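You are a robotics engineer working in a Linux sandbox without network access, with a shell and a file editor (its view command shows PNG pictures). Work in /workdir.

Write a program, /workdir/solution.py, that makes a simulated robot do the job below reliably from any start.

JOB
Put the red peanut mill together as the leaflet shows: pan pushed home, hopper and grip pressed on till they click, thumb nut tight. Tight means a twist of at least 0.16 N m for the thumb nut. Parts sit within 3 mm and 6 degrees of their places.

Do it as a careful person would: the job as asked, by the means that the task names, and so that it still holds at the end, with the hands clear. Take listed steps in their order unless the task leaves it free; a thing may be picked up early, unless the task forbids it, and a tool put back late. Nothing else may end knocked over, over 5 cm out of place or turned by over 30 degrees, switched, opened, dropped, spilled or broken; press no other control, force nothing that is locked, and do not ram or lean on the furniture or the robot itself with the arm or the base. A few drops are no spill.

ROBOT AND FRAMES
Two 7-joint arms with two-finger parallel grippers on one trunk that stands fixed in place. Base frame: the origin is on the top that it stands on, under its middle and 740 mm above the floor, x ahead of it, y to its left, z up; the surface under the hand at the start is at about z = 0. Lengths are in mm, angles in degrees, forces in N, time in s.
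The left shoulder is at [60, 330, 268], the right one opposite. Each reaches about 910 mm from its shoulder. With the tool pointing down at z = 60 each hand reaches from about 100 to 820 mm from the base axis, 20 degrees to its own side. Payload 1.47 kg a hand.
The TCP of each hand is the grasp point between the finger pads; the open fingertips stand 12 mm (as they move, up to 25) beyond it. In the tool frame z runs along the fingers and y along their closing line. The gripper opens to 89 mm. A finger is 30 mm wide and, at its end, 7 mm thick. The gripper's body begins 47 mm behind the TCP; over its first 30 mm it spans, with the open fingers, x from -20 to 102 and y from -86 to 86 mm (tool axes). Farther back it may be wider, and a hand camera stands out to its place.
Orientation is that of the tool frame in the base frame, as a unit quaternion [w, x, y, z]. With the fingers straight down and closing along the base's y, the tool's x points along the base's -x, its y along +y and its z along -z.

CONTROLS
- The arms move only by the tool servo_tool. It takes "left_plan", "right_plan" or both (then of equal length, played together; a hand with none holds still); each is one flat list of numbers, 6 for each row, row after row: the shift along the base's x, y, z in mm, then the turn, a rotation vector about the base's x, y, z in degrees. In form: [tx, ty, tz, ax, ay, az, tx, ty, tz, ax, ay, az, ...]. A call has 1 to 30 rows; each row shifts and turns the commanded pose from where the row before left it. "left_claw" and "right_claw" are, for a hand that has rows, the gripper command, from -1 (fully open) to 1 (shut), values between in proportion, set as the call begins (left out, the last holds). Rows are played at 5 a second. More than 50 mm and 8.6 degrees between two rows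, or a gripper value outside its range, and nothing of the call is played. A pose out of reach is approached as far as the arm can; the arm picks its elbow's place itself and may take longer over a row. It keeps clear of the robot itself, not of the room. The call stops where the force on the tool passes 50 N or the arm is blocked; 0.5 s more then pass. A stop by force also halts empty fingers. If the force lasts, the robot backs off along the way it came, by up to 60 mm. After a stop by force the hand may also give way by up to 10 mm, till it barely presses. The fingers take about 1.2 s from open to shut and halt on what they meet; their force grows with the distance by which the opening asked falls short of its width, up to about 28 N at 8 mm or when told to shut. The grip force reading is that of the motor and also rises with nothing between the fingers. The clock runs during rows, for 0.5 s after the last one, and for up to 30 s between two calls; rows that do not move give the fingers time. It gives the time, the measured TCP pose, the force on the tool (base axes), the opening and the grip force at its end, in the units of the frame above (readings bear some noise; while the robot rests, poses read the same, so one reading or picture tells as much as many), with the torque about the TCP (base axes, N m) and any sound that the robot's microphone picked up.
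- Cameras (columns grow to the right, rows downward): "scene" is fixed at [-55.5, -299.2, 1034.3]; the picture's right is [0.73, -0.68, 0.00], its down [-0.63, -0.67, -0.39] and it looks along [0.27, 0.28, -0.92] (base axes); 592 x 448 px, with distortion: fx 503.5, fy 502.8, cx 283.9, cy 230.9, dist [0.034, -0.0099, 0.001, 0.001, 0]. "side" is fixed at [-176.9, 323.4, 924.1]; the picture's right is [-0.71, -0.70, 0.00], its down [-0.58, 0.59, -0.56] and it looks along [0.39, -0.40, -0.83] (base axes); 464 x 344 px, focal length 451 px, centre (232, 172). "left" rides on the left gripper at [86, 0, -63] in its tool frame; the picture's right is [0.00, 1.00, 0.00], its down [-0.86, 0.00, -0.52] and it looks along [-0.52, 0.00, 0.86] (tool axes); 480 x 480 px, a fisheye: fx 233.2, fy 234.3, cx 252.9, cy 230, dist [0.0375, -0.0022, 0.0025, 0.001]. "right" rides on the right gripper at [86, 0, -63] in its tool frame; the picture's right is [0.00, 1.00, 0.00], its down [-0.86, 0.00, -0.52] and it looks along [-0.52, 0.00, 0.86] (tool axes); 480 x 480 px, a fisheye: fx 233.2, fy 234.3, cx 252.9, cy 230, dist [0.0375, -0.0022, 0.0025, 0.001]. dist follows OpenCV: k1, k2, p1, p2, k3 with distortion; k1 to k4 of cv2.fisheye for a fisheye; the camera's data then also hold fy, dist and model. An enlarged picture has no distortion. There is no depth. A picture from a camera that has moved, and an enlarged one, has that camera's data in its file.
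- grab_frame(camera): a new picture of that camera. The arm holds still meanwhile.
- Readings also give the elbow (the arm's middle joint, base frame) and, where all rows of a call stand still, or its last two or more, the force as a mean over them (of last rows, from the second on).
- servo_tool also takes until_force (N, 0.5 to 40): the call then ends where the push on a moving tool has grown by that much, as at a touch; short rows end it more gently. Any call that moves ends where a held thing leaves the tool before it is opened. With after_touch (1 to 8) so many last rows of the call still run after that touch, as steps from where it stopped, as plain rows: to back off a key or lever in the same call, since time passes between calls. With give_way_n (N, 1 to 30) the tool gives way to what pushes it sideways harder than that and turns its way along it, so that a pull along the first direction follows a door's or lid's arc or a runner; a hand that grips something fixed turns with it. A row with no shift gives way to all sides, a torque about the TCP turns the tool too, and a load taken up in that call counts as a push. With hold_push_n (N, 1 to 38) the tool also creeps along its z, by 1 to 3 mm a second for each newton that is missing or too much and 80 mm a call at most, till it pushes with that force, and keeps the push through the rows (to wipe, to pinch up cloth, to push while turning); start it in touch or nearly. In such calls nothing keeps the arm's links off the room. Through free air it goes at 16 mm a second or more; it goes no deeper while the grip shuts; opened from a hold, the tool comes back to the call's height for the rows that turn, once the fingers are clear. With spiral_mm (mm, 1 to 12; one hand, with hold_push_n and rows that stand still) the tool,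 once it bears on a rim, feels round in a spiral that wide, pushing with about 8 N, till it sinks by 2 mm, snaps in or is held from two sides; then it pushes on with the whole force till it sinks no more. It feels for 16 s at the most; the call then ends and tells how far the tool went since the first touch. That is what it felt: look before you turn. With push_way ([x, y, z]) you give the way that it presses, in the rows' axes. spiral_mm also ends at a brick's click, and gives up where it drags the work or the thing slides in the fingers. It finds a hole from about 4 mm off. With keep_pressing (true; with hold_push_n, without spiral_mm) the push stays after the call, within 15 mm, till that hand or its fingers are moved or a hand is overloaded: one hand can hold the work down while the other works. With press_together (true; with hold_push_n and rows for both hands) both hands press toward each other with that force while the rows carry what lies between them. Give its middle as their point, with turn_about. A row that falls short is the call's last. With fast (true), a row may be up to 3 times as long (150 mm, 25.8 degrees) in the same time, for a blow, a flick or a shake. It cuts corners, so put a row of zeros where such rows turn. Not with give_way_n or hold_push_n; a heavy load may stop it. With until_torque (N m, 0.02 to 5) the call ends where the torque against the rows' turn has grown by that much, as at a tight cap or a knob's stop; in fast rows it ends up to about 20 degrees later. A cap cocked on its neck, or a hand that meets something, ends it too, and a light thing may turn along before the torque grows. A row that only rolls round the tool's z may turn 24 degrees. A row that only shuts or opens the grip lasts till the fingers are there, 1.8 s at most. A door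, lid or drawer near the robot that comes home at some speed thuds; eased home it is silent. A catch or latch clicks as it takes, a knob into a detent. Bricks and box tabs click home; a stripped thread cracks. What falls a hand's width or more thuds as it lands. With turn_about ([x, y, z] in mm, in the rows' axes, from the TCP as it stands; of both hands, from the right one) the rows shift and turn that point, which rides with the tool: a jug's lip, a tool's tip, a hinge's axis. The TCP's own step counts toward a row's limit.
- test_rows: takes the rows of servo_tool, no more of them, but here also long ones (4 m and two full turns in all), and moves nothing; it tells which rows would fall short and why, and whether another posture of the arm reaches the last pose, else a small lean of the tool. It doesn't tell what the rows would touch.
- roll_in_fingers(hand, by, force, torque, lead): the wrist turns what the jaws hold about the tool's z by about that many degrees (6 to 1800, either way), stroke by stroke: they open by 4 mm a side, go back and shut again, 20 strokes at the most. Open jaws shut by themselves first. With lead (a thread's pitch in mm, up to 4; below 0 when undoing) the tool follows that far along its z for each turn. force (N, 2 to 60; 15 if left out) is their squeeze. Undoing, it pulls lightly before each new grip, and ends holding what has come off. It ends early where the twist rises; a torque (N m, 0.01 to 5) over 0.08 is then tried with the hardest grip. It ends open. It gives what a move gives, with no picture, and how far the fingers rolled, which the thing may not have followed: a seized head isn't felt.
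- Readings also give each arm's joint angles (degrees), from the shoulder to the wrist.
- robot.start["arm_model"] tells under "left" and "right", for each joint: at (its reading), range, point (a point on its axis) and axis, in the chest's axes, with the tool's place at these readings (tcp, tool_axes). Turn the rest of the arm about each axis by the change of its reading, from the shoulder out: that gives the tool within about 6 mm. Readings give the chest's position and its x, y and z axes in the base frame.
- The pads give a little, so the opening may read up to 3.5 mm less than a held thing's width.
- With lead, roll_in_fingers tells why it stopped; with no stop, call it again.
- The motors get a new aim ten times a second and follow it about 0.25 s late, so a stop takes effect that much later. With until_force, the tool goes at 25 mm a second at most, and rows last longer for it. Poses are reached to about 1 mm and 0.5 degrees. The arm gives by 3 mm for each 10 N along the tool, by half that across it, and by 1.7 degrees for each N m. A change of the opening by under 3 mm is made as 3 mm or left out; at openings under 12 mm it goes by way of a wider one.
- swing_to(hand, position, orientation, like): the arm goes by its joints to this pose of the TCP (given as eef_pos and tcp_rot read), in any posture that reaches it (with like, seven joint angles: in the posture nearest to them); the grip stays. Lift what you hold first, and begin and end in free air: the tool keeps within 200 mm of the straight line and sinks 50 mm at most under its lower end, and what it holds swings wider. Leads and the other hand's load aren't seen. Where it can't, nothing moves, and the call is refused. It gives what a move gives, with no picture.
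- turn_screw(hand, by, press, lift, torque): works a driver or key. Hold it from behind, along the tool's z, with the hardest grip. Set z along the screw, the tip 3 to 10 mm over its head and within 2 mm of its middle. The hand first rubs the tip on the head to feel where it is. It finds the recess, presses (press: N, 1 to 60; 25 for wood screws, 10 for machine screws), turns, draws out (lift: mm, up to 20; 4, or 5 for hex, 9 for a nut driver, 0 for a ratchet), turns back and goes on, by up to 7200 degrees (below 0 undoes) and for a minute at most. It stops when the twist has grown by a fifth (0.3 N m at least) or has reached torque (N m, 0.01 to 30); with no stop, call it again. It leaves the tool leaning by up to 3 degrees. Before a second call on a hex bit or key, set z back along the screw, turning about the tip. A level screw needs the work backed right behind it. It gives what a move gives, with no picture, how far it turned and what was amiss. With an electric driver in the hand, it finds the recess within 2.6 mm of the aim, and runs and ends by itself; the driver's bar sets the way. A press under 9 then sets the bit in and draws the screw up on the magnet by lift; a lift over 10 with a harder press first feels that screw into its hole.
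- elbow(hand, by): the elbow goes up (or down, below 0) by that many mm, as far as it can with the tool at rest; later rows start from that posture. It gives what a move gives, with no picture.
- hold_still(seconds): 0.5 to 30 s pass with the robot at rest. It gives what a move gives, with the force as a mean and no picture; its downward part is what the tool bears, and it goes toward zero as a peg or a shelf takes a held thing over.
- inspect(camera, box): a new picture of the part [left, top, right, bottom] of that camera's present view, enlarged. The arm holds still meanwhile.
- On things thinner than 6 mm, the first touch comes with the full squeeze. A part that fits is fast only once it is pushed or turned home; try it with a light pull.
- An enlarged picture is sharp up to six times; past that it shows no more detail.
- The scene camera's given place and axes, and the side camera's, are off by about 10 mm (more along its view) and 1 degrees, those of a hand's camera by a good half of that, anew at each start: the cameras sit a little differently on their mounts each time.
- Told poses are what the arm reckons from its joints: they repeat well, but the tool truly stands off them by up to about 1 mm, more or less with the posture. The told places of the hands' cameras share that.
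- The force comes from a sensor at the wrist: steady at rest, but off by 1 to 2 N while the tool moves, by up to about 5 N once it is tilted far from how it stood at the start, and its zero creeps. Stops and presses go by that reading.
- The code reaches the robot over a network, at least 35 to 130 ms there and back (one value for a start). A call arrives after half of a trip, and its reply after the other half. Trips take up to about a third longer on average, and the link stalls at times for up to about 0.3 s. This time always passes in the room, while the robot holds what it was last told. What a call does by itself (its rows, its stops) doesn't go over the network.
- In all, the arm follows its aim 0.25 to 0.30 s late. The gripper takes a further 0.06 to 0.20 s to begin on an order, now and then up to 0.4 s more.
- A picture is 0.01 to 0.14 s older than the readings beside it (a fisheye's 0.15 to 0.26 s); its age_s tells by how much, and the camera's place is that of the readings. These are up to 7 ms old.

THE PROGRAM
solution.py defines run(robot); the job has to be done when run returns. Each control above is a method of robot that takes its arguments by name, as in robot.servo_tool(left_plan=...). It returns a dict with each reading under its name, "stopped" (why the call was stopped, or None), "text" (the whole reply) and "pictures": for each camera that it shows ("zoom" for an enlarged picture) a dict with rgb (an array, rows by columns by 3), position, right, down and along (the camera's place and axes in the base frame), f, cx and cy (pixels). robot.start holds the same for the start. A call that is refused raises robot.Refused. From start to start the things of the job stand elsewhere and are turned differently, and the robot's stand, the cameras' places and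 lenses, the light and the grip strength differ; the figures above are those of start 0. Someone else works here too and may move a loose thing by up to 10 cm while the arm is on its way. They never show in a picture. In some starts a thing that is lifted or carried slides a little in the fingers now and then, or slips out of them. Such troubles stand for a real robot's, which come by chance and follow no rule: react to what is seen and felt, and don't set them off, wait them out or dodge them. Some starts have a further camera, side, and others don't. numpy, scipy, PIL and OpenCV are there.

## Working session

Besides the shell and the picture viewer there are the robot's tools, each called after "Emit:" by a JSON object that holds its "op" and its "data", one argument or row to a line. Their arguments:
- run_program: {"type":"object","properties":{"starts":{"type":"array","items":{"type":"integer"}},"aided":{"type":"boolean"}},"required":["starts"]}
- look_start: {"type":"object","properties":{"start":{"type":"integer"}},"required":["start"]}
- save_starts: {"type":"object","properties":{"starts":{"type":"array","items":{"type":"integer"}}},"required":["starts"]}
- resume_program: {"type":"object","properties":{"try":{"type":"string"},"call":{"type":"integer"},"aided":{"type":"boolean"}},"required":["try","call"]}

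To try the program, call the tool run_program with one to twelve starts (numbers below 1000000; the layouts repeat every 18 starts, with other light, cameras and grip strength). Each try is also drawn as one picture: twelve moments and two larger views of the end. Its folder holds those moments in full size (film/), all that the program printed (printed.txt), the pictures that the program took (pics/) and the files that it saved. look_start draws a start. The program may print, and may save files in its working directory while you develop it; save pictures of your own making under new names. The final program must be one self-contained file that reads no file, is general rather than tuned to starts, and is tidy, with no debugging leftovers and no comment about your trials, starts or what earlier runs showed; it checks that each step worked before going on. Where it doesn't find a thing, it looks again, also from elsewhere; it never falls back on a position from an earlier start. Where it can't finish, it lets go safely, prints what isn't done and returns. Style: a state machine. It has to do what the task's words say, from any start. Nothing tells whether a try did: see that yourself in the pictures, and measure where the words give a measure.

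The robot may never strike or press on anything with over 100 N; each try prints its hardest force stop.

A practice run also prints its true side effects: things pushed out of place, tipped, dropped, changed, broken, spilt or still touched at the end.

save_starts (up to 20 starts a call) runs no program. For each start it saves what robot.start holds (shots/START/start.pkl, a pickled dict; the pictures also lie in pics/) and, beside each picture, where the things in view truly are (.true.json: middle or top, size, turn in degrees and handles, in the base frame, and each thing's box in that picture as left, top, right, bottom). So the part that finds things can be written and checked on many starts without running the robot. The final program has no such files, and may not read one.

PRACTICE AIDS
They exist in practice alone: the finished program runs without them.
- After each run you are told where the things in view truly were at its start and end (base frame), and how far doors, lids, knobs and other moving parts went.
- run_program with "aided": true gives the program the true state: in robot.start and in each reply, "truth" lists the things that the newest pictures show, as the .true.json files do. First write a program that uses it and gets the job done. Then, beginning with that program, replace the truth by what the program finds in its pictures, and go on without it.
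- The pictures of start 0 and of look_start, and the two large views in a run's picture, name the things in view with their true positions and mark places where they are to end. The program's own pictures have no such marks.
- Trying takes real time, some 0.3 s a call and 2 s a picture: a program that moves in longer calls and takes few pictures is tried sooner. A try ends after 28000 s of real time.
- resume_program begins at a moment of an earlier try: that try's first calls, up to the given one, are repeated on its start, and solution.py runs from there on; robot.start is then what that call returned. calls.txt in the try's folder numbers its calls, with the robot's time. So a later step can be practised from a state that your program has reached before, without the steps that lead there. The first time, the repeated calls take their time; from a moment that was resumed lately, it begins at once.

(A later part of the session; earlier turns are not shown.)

View /workdir/view/sheet0.png

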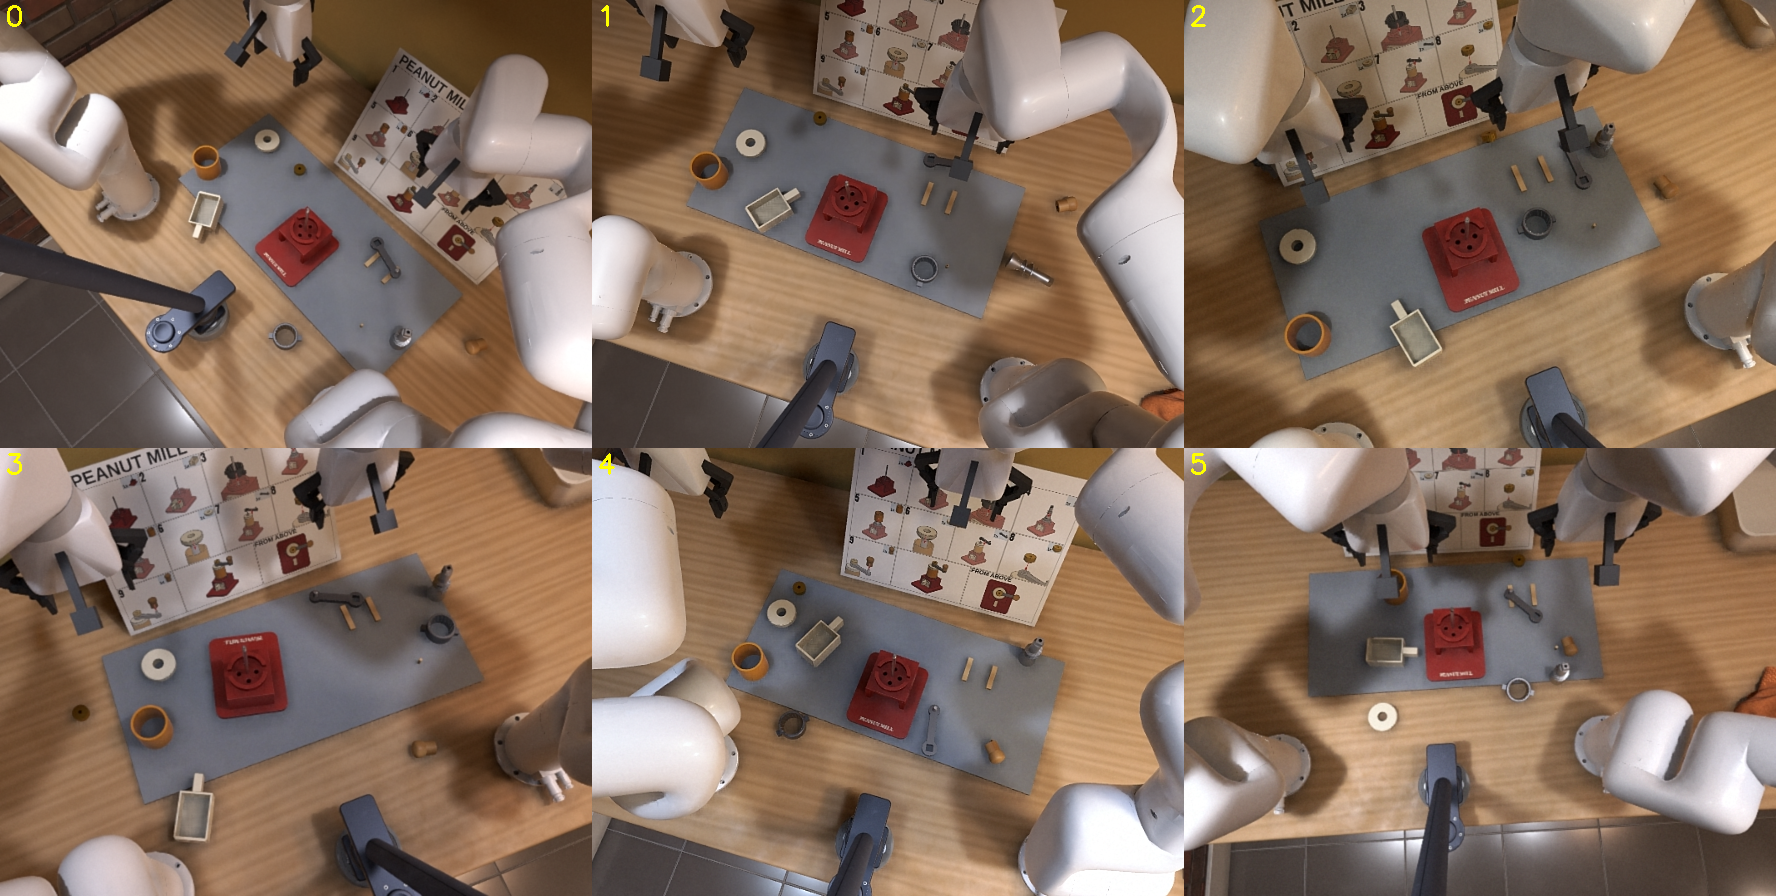

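View /workdir/view/sheet1.png

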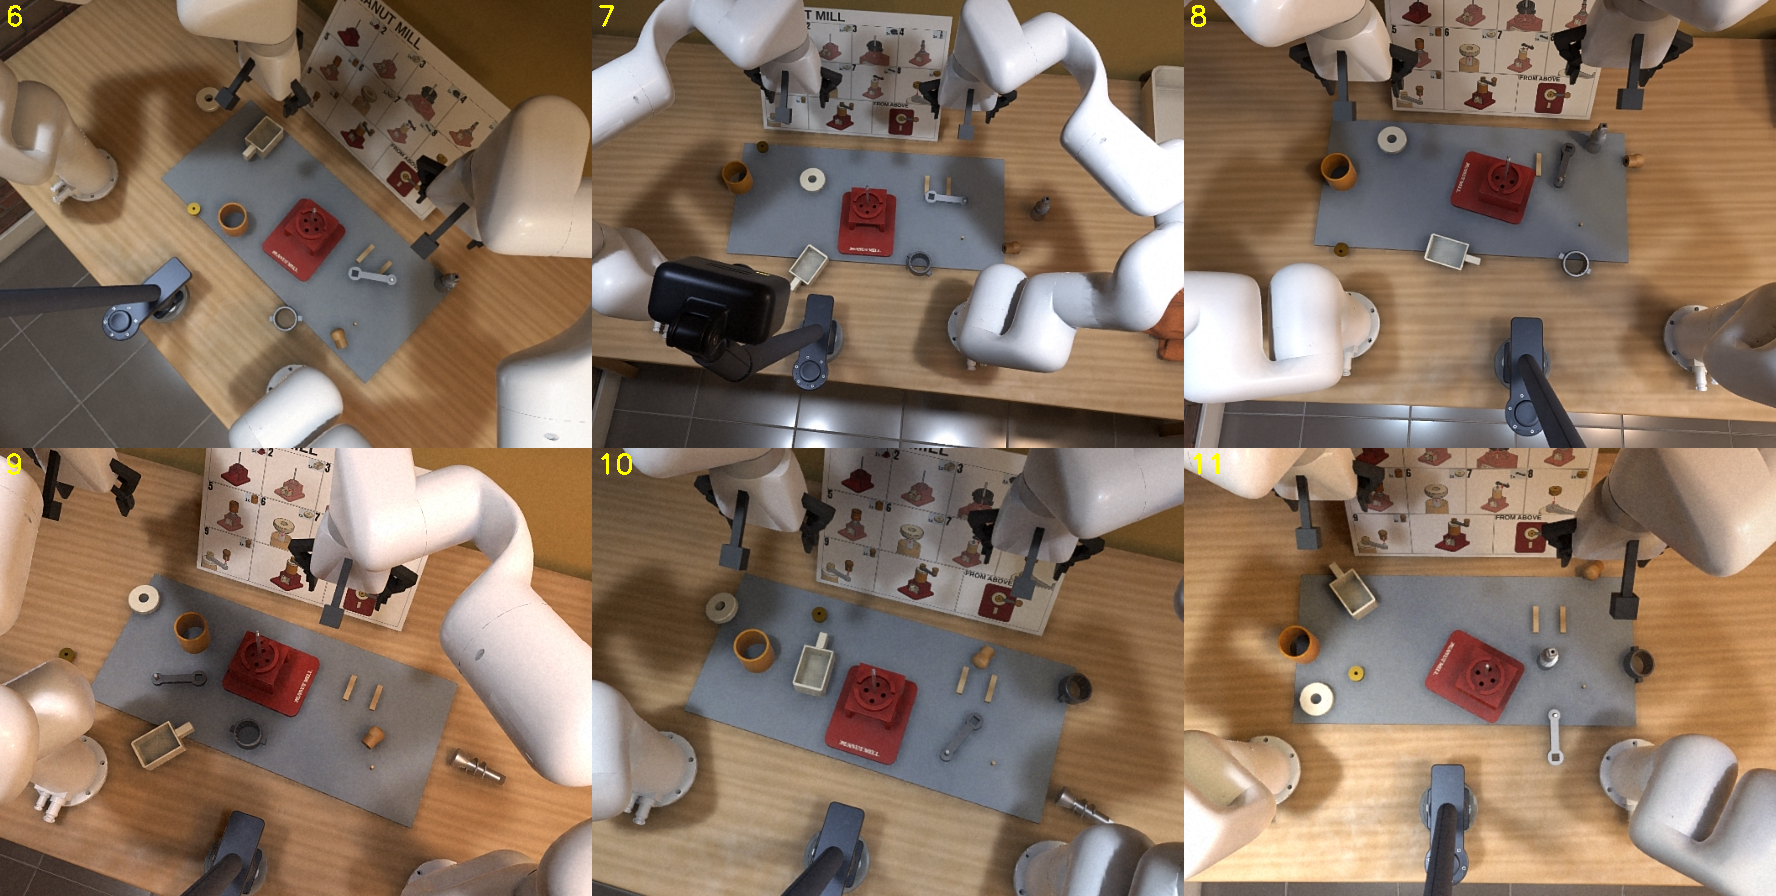

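View /workdir/view/sheet2.png

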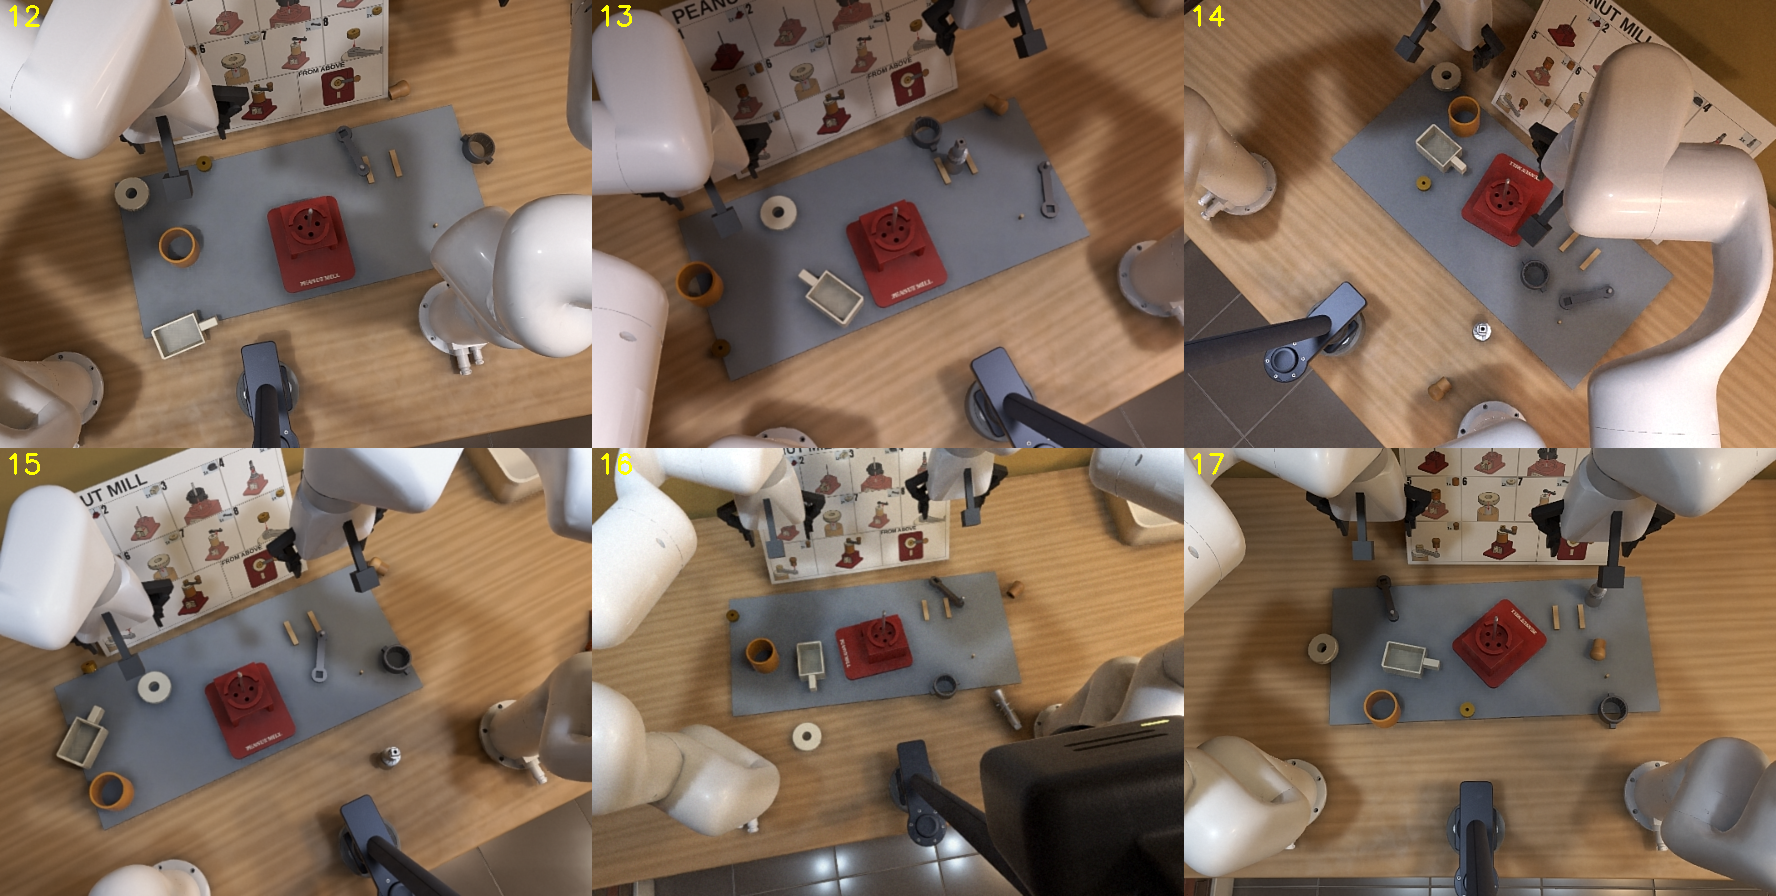

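```bash
cd /workdir; cat > tools/base.py <<'E'
import numpy as np, cv2, pickle, time
from scipy.spatial.transform import Rotation as Rot

def Rq(q): return Rot.from_quat([q[1],q[2],q[3],q[0]]).as_matrix()
def qR(R):
    q=Rot.from_matrix(R).as_quat(); return [q[3],q[0],q[1],q[2]]
def Rz(a): return Rot.from_euler('z',a,degrees=True).as_matrix()
def Ry(a): return Rot.from_euler('y',a,degrees=True).as_matrix()
def Rx(a): return Rot.from_euler('x',a,degrees=True).as_matrix()
DOWN=np.diag([-1.,1,-1])
class X:
    def __init__(s,robot):
        s.r=robot; s.last=robot.start; s.n=0
    def pose(s,h): return np.array(s.last[h+'_eef_pos']),Rq(s.last[h+'_tcp_rot'])
    def call(s,name,**k):
        r=getattr(s.r,name)(**k)
        if 'left_eef_pos' in r: s.last=r
        return r
    def move(s,h,p,R=None,step=40,astep=8,claw=None,**k):
        p0,R0=s.pose(h)
        if R is None: R=R0
        d=np.array(p,float)-p0; w=np.degrees(Rot.from_matrix(R@R0.T).as_rotvec())
        n=int(max(1,np.ceil(np.linalg.norm(d)/step),np.ceil(np.linalg.norm(w)/astep)))
        row=list(d/n)+list(w/n)
        while n>0:
            m=min(n,30); n-=m
            a={h+'_plan':[float(x) for x in row*m]}
            if claw is not None: a[h+'_claw']=claw
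            r=s.call('servo_tool',**a,**k)
            if r['stopped']: print('stopped',r['stopped']); break
        return r
    def snap(s,cam,name,box=None):
        if box is None: r=s.r.grab_frame(camera=cam); p=r['pictures'][cam]
        else: r=s.r.inspect(camera=cam,box=box); p=r['pictures']['zoom']
        pickle.dump(p,open(name+'.pkl','wb'))
        cv2.imwrite(name+'.png',p['rgb'][:,:,::-1])
        return p
E
cat tools/base.py > solution.py; cat >> solution.py <<'E'
def run(robot):
    x=X(robot)
    print(robot.start.keys())
    r=x.move('left',[300,350,350]); print(r['text']); print(r.keys(), r['pictures'].keys())
    r=x.move('right',[300,-130,330],Ry(-20)@DOWN); print(r['text'])
    p=x.snap('right','leaf_full')
    p=x.snap('right','leaf_z',[120,100,380,360])
    print({k:(v if k!='rgb' else v.shape) for k,v in p.items()})
    r=x.move('right',[300,-400,330],DOWN); print(r['text'])
    p=x.snap('scene','scene_full')
    p=x.snap('scene','scene_z',[330,40,570,290])
    print({k:(v if k!='rgb' else v.shape) for k,v in p.items()})
    p=x.snap('side','side_full')
    for i,b in enumerate([[70,0,160,90],[150,0,240,90],[70,80,160,170],[150,60,240,150]]):
        p=x.snap('side',f'side_z{i}',b)
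    print({k:(v if k!='rgb' else v.shape) for k,v in p.items()})
E
```

```text
(no output)
```

Emit:
{"op": "run_program", "data": {
  "starts": [0],
  "aided": true
}}

```text
start 0: the program ran to its end; ended at 6 s after 12 calls; force stops 0; side effects: none; picture: runs/002_start0/film.png
truly, at the start (base frame, mm): peanut mill middle [244.0, -20.0, 90.0], turned -91.0 degrees; catch pan middle [140.0, 167.0, 23.0], turned -60.0 degrees; ring burr middle [91.0, -144.0, 12.0], turned -47.0 degrees; auger middle [250.0, -306.0, 54.0], turned 122.0 degrees; hopper cover middle [378.0, 222.0, 17.0], turned 101.0 degrees; crank middle [363.0, -169.0, 29.0], turned -107.0 degrees; hopper middle [229.0, 263.0, 36.0], turned -175.0 degrees; thumb nut middle [380.0, 114.0, 16.0], turned 69.0 degrees; crank grip middle [356.0, -417.0, 14.0], turned -99.0 degrees; mill leaflet middle [558.0, -130.0, 133.0], turned -89.0 degrees; mill board middle [294.0, -21.0, 12.0], turned -91.0 degrees
truly, at the end (base frame, mm): peanut mill middle [244.0, -20.0, 90.0], turned -91.0 degrees; catch pan middle [140.0, 167.0, 23.0], turned -60.0 degrees; ring burr middle [91.0, -144.0, 12.0], turned -47.0 degrees; auger middle [250.0, -306.0, 54.0], turned 122.0 degrees; hopper cover middle [378.0, 222.0, 17.0], turned 101.0 degrees; crank middle [363.0, -169.0, 29.0], turned -107.0 degrees; hopper middle [229.0, 263.0, 36.0], turned -175.0 degrees; thumb nut middle [380.0, 114.0, 16.0], turned 69.0 degrees; crank grip middle [356.0, -417.0, 14.0], turned -99.0 degrees; mill leaflet middle [558.0, -130.0, 133.0], turned -89.0 degrees
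ce', 'right_wrist_torque', 'right_width', 'right_grasp_force', 'right_joint angles', 'right_elbow', "left joints allow a turn about the tool's z of", 'chest position', 'chest axes', 'truth', 'pictures']) dict_keys([])
time: 3.3
left_eef_pos: [300.4, 350.2, 349.9]
left_tcp_rot: [0.0, 0.0, 1.0, 0.0]
left_force: [0.1, -0.1, 0.3]
left_wrist_torque: [0.02, 0.02, 0.0]
left_width: 88.8
left_grasp_force: 0.0
left_joint angles: [48.7, -57.1, -28.0, 132.7, -23.6, 100.2, -151.8]
left_elbow: [-66.9, 511.9, 466.3]
right_eef_pos: [299.2, -130.3, 329.4]
right_tcp_rot: [0.176, 0.001, 0.984, 0.001]
right_force: [-0.5, 0.4, -0.1]
right_wrist_torque: [-0.06, -0.06, -0.01]
right_width: 88.8
right_grasp_force: 0.1
right_joint angles: [75.3, -47.7, -16.0, 141.2, -30.6, 77.2, -111.7]
right_elbow: [26.9, -510.9, 502.2]
right joints allow a turn about the tool's z of: [360.0, -110.0]
chest position: [0.1, -0.3, 268.1]
chest axes: [[1.0, -0.0001, 0.0], [0.0001, 1.0, 0.0], [0.0, 0.0, 1.0]]
{'position': array([ 196.8, -130.4,  359.2]), 'right': array([0.0022, 1.    , 0.001 ]), 'down': array([ 0.6248, -0.0021,  0.7808]), 'along': array([ 0.7807, -0.0011, -0.6248]), 'f': 349.4, 'cx': 246.5, 'cy': 239.8, 'age_s': 0.214, 'rgb': (480, 480, 3)}
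time: 5.6
left_eef_pos: [300.4, 350.2, 349.9]
left_tcp_rot: [0.0, 0.0, 1.0, 0.0]
left_force: [0.2, -0.1, 0.3]
left_wrist_torque: [0.01, 0.02, 0.01]
left_width: 88.8
left_grasp_force: 0.0
left_joint angles: [48.7, -57.1, -27.9, 132.7, -23.6, 100.2, -151.8]
left_elbow: [-66.9, 511.9, 466.3]
right_eef_pos: [300.1, -399.6, 330.2]
right_tcp_rot: [-0.004, -0.003, 1.0, 0.001]
right_force: [0.2, 0.0, -0.3]
right_wrist_torque: [0.0, 0.03, 0.01]
right_width: 88.8
right_grasp_force: 0.0
right_joint angles: [62.9, -71.4, -36.5, 132.8, -36.5, 110.3, -145.0]
right_elbow: [-32.8, -579.2, 401.2]
right joints allow a turn about the tool's z of: [360.0, -80.0]
chest position: [0.1, -0.3, 268.1]
chest axes: [[1.0, -0.0001, 0.0], [0.0001, 1.0, 0.0], [0.0, 0.0, 1.0]]
{'position': array([ -55.5, -299.2, 1034.3]), 'right': array([ 0.7299, -0.6835,  0.    ]), 'down': array([-0.6299, -0.6727, -0.3882]), 'along': array([ 0.2654,  0.2834, -0.9216]), 'f': 909.0, 'cx': 40.4, 'cy': 343.7, 'age_s': 0.096, 'rgb': (450, 592, 3)}
{'position': array([-176.9,  323.4,  924.1]), 'right': array([-0.7142, -0.7   ,  0.    ]), 'down': array([-0.5795,  0.5913, -0.5609]), 'along': array([ 0.3926, -0.4006, -0.8279]), 'f': 1722.3, 'cx': 373.4, 'cy': 428.1, 'age_s': 0.106, 'rgb': (344, 464, 3)}
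```

```bash
cd /workdir; ls runs/002_start0 runs/002_start0/*/; head -c 1500 runs/002_start0/printed.txt; cat runs/002_start0/calls.txt; cd runs/002_start0; python3 -c "
import cv2,numpy as np
a=cv2.imread('leaf_z.png');cv2.imwrite('../../view/a.png',cv2.resize(a[::-1,::-1],None,fx=2.5,fy=2.5,interpolation=cv2.INTER_CUBIC))"
```

```text
runs/002_start0:
calls.txt
film
film.png
leaf_full.pkl
leaf_full.png
leaf_z.pkl
leaf_z.png
pics
printed.txt
scene_full.pkl
scene_full.png
scene_z.pkl
scene_z.png
side_full.pkl
side_full.png
side_z0.pkl
side_z0.png
side_z1.pkl
side_z1.png
side_z2.pkl
side_z2.png
side_z3.pkl
side_z3.png
solution.py

runs/002_start0/film/:
00_0s.png
01_0s.png
02_6s.png
03_6s.png
04_6s.png
05_6s.png
06_6s.png
07_6s.png
08_6s.png
09_6s.png
10_6s.png
11_6s.png

runs/002_start0/pics/:
000_left.json
000_left.png
000_right.json
000_right.png
000_scene.json
000_scene.png
000_side.json
000_side.png
003_right.json
003_right.png
004_zoom.json
004_zoom.png
007_scene.json
007_scene.png
008_zoom.json
008_zoom.png
009_side.json
009_side.png
010_zoom.json
010_zoom.png
011_zoom.json
011_zoom.png
012_zoom.json
012_zoom.png
013_zoom.json
013_zoom.png
dict_keys(['stopped', 'text', 'time', 'left_eef_pos', 'left_tcp_rot', 'left_force', 'left_wrist_torque', 'left_width', 'left_grasp_force', 'left_joint angles', 'left_elbow', 'right_eef_pos', 'right_tcp_rot', 'right_force', 'right_wrist_torque', 'right_width', 'right_grasp_force', 'right_joint angles', 'right_elbow', 'chest position', 'chest axes', 'truth', 'pictures', 'arm_model'])
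time: 1.9
left_eef_pos: [299.8, 350.8, 349.5]
left_tcp_rot: [0.0, 0.0, 1.0, -0.001]
left_force: [0.3, -0.2, 0.3]
left_wrist_torque: [0.03, 0.03, 0.01]
left_width: 88.8
left_grasp_force: 0.1
left_joint angles: [48.6, -57.2, -28.0, 132.8, -23.6, 100.2, -151.9]
left_elbow: [-67.9, 512.2, 465.9]
right_eef_pos: [424.9, -183.6, 278.4]
right_tcp_rot: [0.0, 0.0, 1.0, 0.0]
right_force: [-0.1, 0.0, -0.1]
right_wrist_torque: [-0.01, -0.01, 0.0]
right_width: 88.8
right_grasp_force: 0.0
right_joint angles: [81.6, -27.6, -49.9, 124.5, -21.5, 75.1, -139.2]
right_elbow: [84.0, -440.0, 543.0]
left joints allow a turn about the tool's z of: [90.0, -360.0]
chest position: [0.1, -0.3, 268.1]
chest axes: [[1.0, 0.0001, 0.0], [-0.0001, 1.0, 0.0], [0.0, 0.0, 1.0]]
dict_keys(['stopped', 'text', 'time', 'left_eef_pos', 'left_tcp_rot', 'left_force', 'left_wrist_torque', 'left_width', 'left_grasp_force', 'left_joint angles', 'left_elbow', 'right_eef_pos', 'right_tcp_rot', 'right_force', 'right_wrist_torque', 'right_width', 'right_grasp_force', 'right_joint angles', 'right_elbow', "left joints allow a turn about the tool's z 1 1.9 s servo_tool
2 3.3 s servo_tool
3 3.4 s grab_frame
4 3.5 s inspect
5 5.6 s servo_tool
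6 5.7 s grab_frame
7 5.7 s inspect
8 5.8 s grab_frame
9 5.9 s inspect
10 6.0 s inspect
11 6.0 s inspect
12 6.1 s inspect
```

View /workdir/view/a.png

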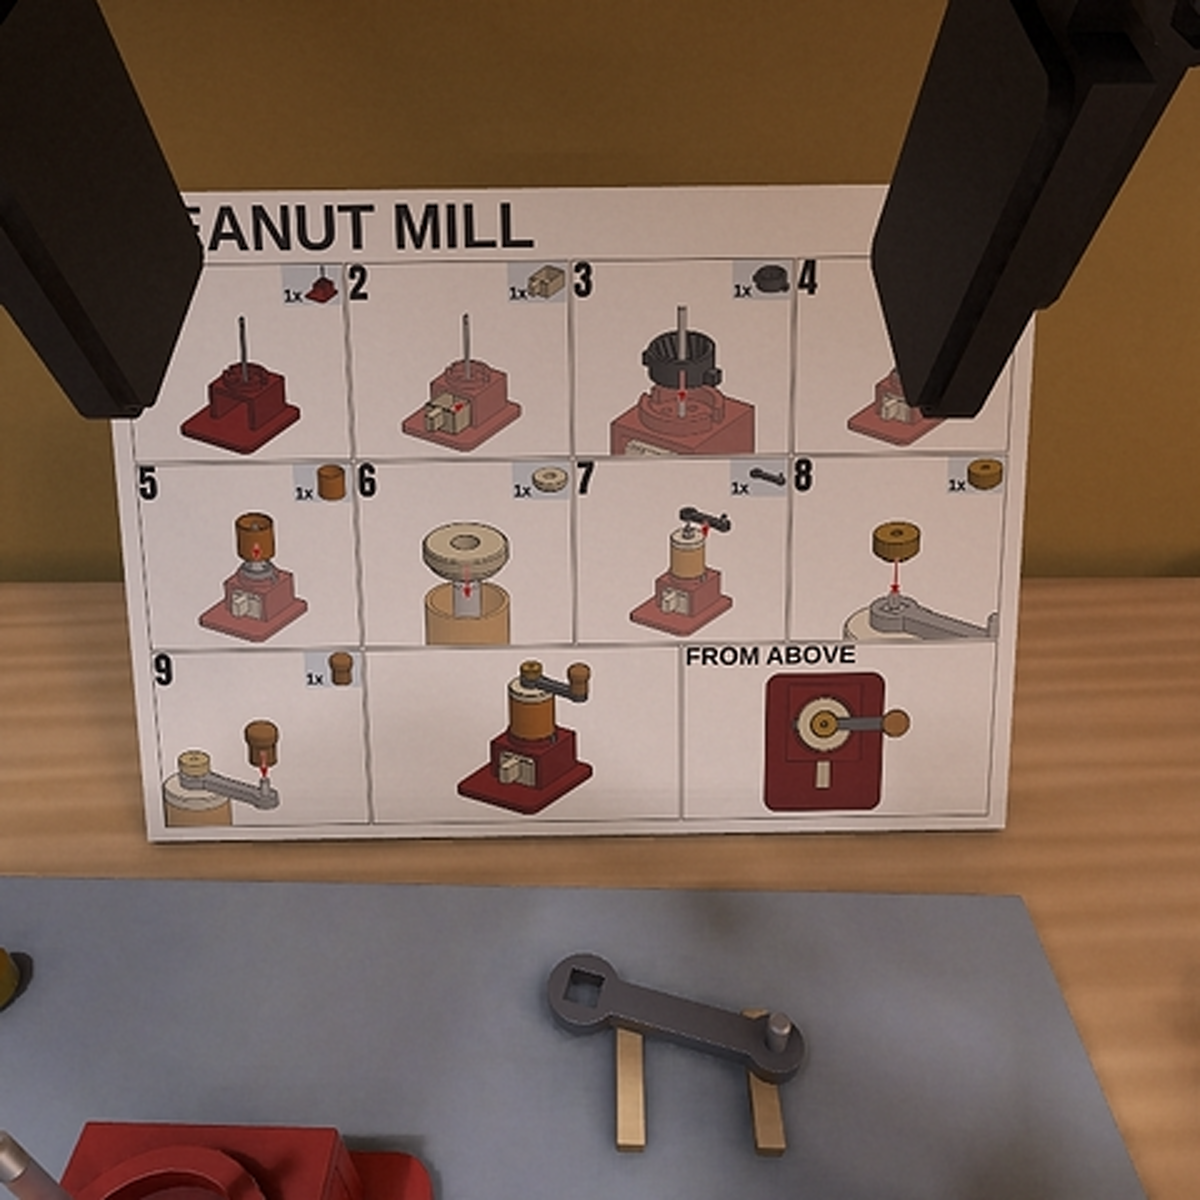

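```bash
cd /workdir; cat >> tools/base.py <<'E'
def project(p,P):
    P=np.atleast_2d(np.array(P,float))-p['position']
    x,y,z=P@p['right'],P@p['down'],P@p['along']
    f=p['f'];fy=p.get('fy',f)
    if p.get('model')=='fisheye':
        r=np.hypot(x,y)+1e-9; t=np.arctan2(r,z); k=p['dist']
        td=t*(1+k[0]*t**2+k[1]*t**4+k[2]*t**6+k[3]*t**8)
        return np.c_[p['cx']+f*td*x/r,p['cy']+fy*td*y/r]
    a,b=x/z,y/z
    if 'dist' in p:
        k1,k2,p1,p2,k3=p['dist']; r2=a*a+b*b; g=1+k1*r2+k2*r2**2+k3*r2**3
        a,b=a*g+2*p1*a*b+p2*(r2+2*a*a),b*g+p1*(r2+2*b*b)+2*p2*a*b
    return np.c_[p['cx']+f*a,p['cy']+fy*b]
def camnow(x,h):
    p,R=x.pose(h); c=dict(x.r.start['pictures'][h]); p0=np.array(x.r.start[h+'_eef_pos']);R0=Rq(x.r.start[h+'_tcp_rot'])
    M=R@R0.T
    c['position']=p+M@(c['position']-p0)
    for k in('right','down','along'): c[k]=M@c[k]
    return c
def zoomat(x,h,P,half,name):
    c=camnow(x,h) if h in('left','right') else x.r.start['pictures'][h]
    u,v=project(c,P)[0]; d=np.linalg.norm(np.array(P)-c['position']); r=half/d*c['f']
    H,W=c['rgb'].shape[:2]
    return x.snap(h,name,[int(max(0,u-r)),int(max(0,v-r)),int(min(W,u+r)),int(min(H,v+r))])
def aim(x,h,P,dist,yaw,pitch):
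    "tool = Rz(yaw) Ry(-pitch) DOWN ; camera axis through P"
    R=Rz(yaw)@Ry(-pitch)@DOWN
    al=R@np.array([-.5177,0,.8556]); c=np.array(P)-al*dist
    return x.move(h,c-R@np.array([86,0,-63.]),R)
E
cat tools/base.py > solution.py; cat >> solution.py <<'E'
def run(robot):
    x=X(robot)
    r=x.move('left',[300,350,350])
    r=x.move('right',[340,-130,330],Ry(-8)@DOWN)
    z=pickle.load(open('/workdir/runs/002_start0/leaf_z.pkl','rb')) if 0 else None
    # panel centres on the leaflet
    for i in range(3):
      for j in range(4):
        f=(i+0.5)/3.4
        P=np.array([465+f*140,-130+(1.5-j)*103,f*255])
        zoomat(x,'right',P,62,f'pan{i}{j}')
    T={'mill':[255,-20,70],'crank':[363,-169,29],'auger':[250,-306,54],'grip':[356,-417,14],'burr':[91,-144,12]}
    for n,P in T.items():
        for k,(yaw,pitch) in enumerate([(0,-31),(0,10)] if n!='burr' else [(0,-31),(90,0)]):
            x.move('right',np.r_[x.pose('right')[0][:2],280])
            aim(x,'right',P,290 if n=='mill' else 220,yaw,pitch)
            zoomat(x,'right',P,110 if n=='mill' else 58,f'{n}{k}')
    x.move('right',[300,-350,330],DOWN)
    T={'hopper':[229,263,36],'cover':[378,222,17],'nut':[380,114,16],'pan':[140,167,23]}
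    for n,P in T.items():
        for k,(yaw,pitch) in enumerate([(0,-31),(0,10)] if n!='pan' else [(0,-31),(-90,0)]):
            x.move('left',np.r_[x.pose('left')[0][:2],280])
            aim(x,'left',P,220,yaw,pitch)
            zoomat(x,'left',P,65 if n=='pan' else 45,f'{n}{k}')
E
cat > tools/mont.py <<'E'
import sys,cv2,numpy as np
# mont.py out cols size files... (suffix :r rotates 180)
out,cols,size=sys.argv[1],int(sys.argv[2]),int(sys.argv[3])
ims=[]
for f in sys.argv[4:]:
    rot=f.endswith(':r'); f=f[:-2] if rot else f
    a=cv2.imread(f)
    if a is None: a=np.zeros((size,size,3),np.uint8)
    if rot:a=a[::-1,::-1]
    s=size/max(a.shape[:2]); a=cv2.resize(a,None,fx=s,fy=s,interpolation=cv2.INTER_CUBIC if s>1 else cv2.INTER_AREA)
    b=np.zeros((size,size,3),np.uint8); b[:a.shape[0],:a.shape[1]]=a[:size,:size]
    cv2.putText(b,f.split('/')[-1][:-4],(3,14),0,0.45,(0,255,255),1); ims.append(b)
while len(ims)%cols: ims.append(np.zeros_like(ims[0]))
cv2.imwrite(out,np.vstack([np.hstack(ims[i:i+cols]) for i in range(0,len(ims),cols)]))
E
```

```text
(no output)
```

Emit:
{"op": "run_program", "data": {
  "starts": [0]
}}

```text
start 0: the program ran to its end; ended at 67 s after 69 calls; force stops 0; side effects: none; picture: runs/003_start0/film.png
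truly, at the start (base frame, mm): peanut mill middle [244.0, -20.0, 90.0], turned -91.0 degrees; catch pan middle [140.0, 167.0, 23.0], turned -60.0 degrees; ring burr middle [91.0, -144.0, 12.0], turned -47.0 degrees; auger middle [250.0, -306.0, 54.0], turned 122.0 degrees; hopper cover middle [378.0, 222.0, 17.0], turned 101.0 degrees; crank middle [363.0, -169.0, 29.0], turned -107.0 degrees; hopper middle [229.0, 263.0, 36.0], turned -175.0 degrees; thumb nut middle [380.0, 114.0, 16.0], turned 69.0 degrees; crank grip middle [356.0, -417.0, 14.0], turned -99.0 degrees; mill leaflet middle [558.0, -130.0, 133.0], turned -89.0 degrees; mill board middle [294.0, -21.0, 12.0], turned -91.0 degrees
truly, at the end (base frame, mm): peanut mill middle [244.0, -20.0, 90.0], turned -91.0 degrees; catch pan middle [140.0, 167.0, 23.0], turned -60.0 degrees; ring burr middle [91.0, -144.0, 12.0], turned -47.0 degrees; auger middle [250.0, -306.0, 54.0], turned 122.0 degrees; hopper cover middle [378.0, 222.0, 17.0], turned 101.0 degrees; crank middle [363.0, -169.0, 29.0], turned -107.0 degrees; hopper middle [229.0, 263.0, 36.0], turned -175.0 degrees; thumb nut middle [380.0, 114.0, 16.0], turned 69.0 degrees; crank grip middle [356.0, -417.0, 14.0], turned -99.0 degrees; mill board middle [294.0, -21.0, 12.0], turned -91.0 degrees
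```

```bash
cd /workdir; d=runs/003_start0; python3 tools/mont.py view/a.png 4 440 $d/pan2{0,1,2,3}.png:r $d/pan1{0,1,2,3}.png:r $d/pan0{0,1,2,3}.png:r;  python3 tools/mont.py view/b.png 4 480 $d/{mill,crank,auger,grip}0.png $d/{mill,crank,auger,grip}1.png:r; python3 tools/mont.py view/c.png 5 400 $d/{burr,hopper,cover,nut,pan}0.png $d/{burr,hopper,cover,nut,pan}1.png:r
```

```text
(no output)
```

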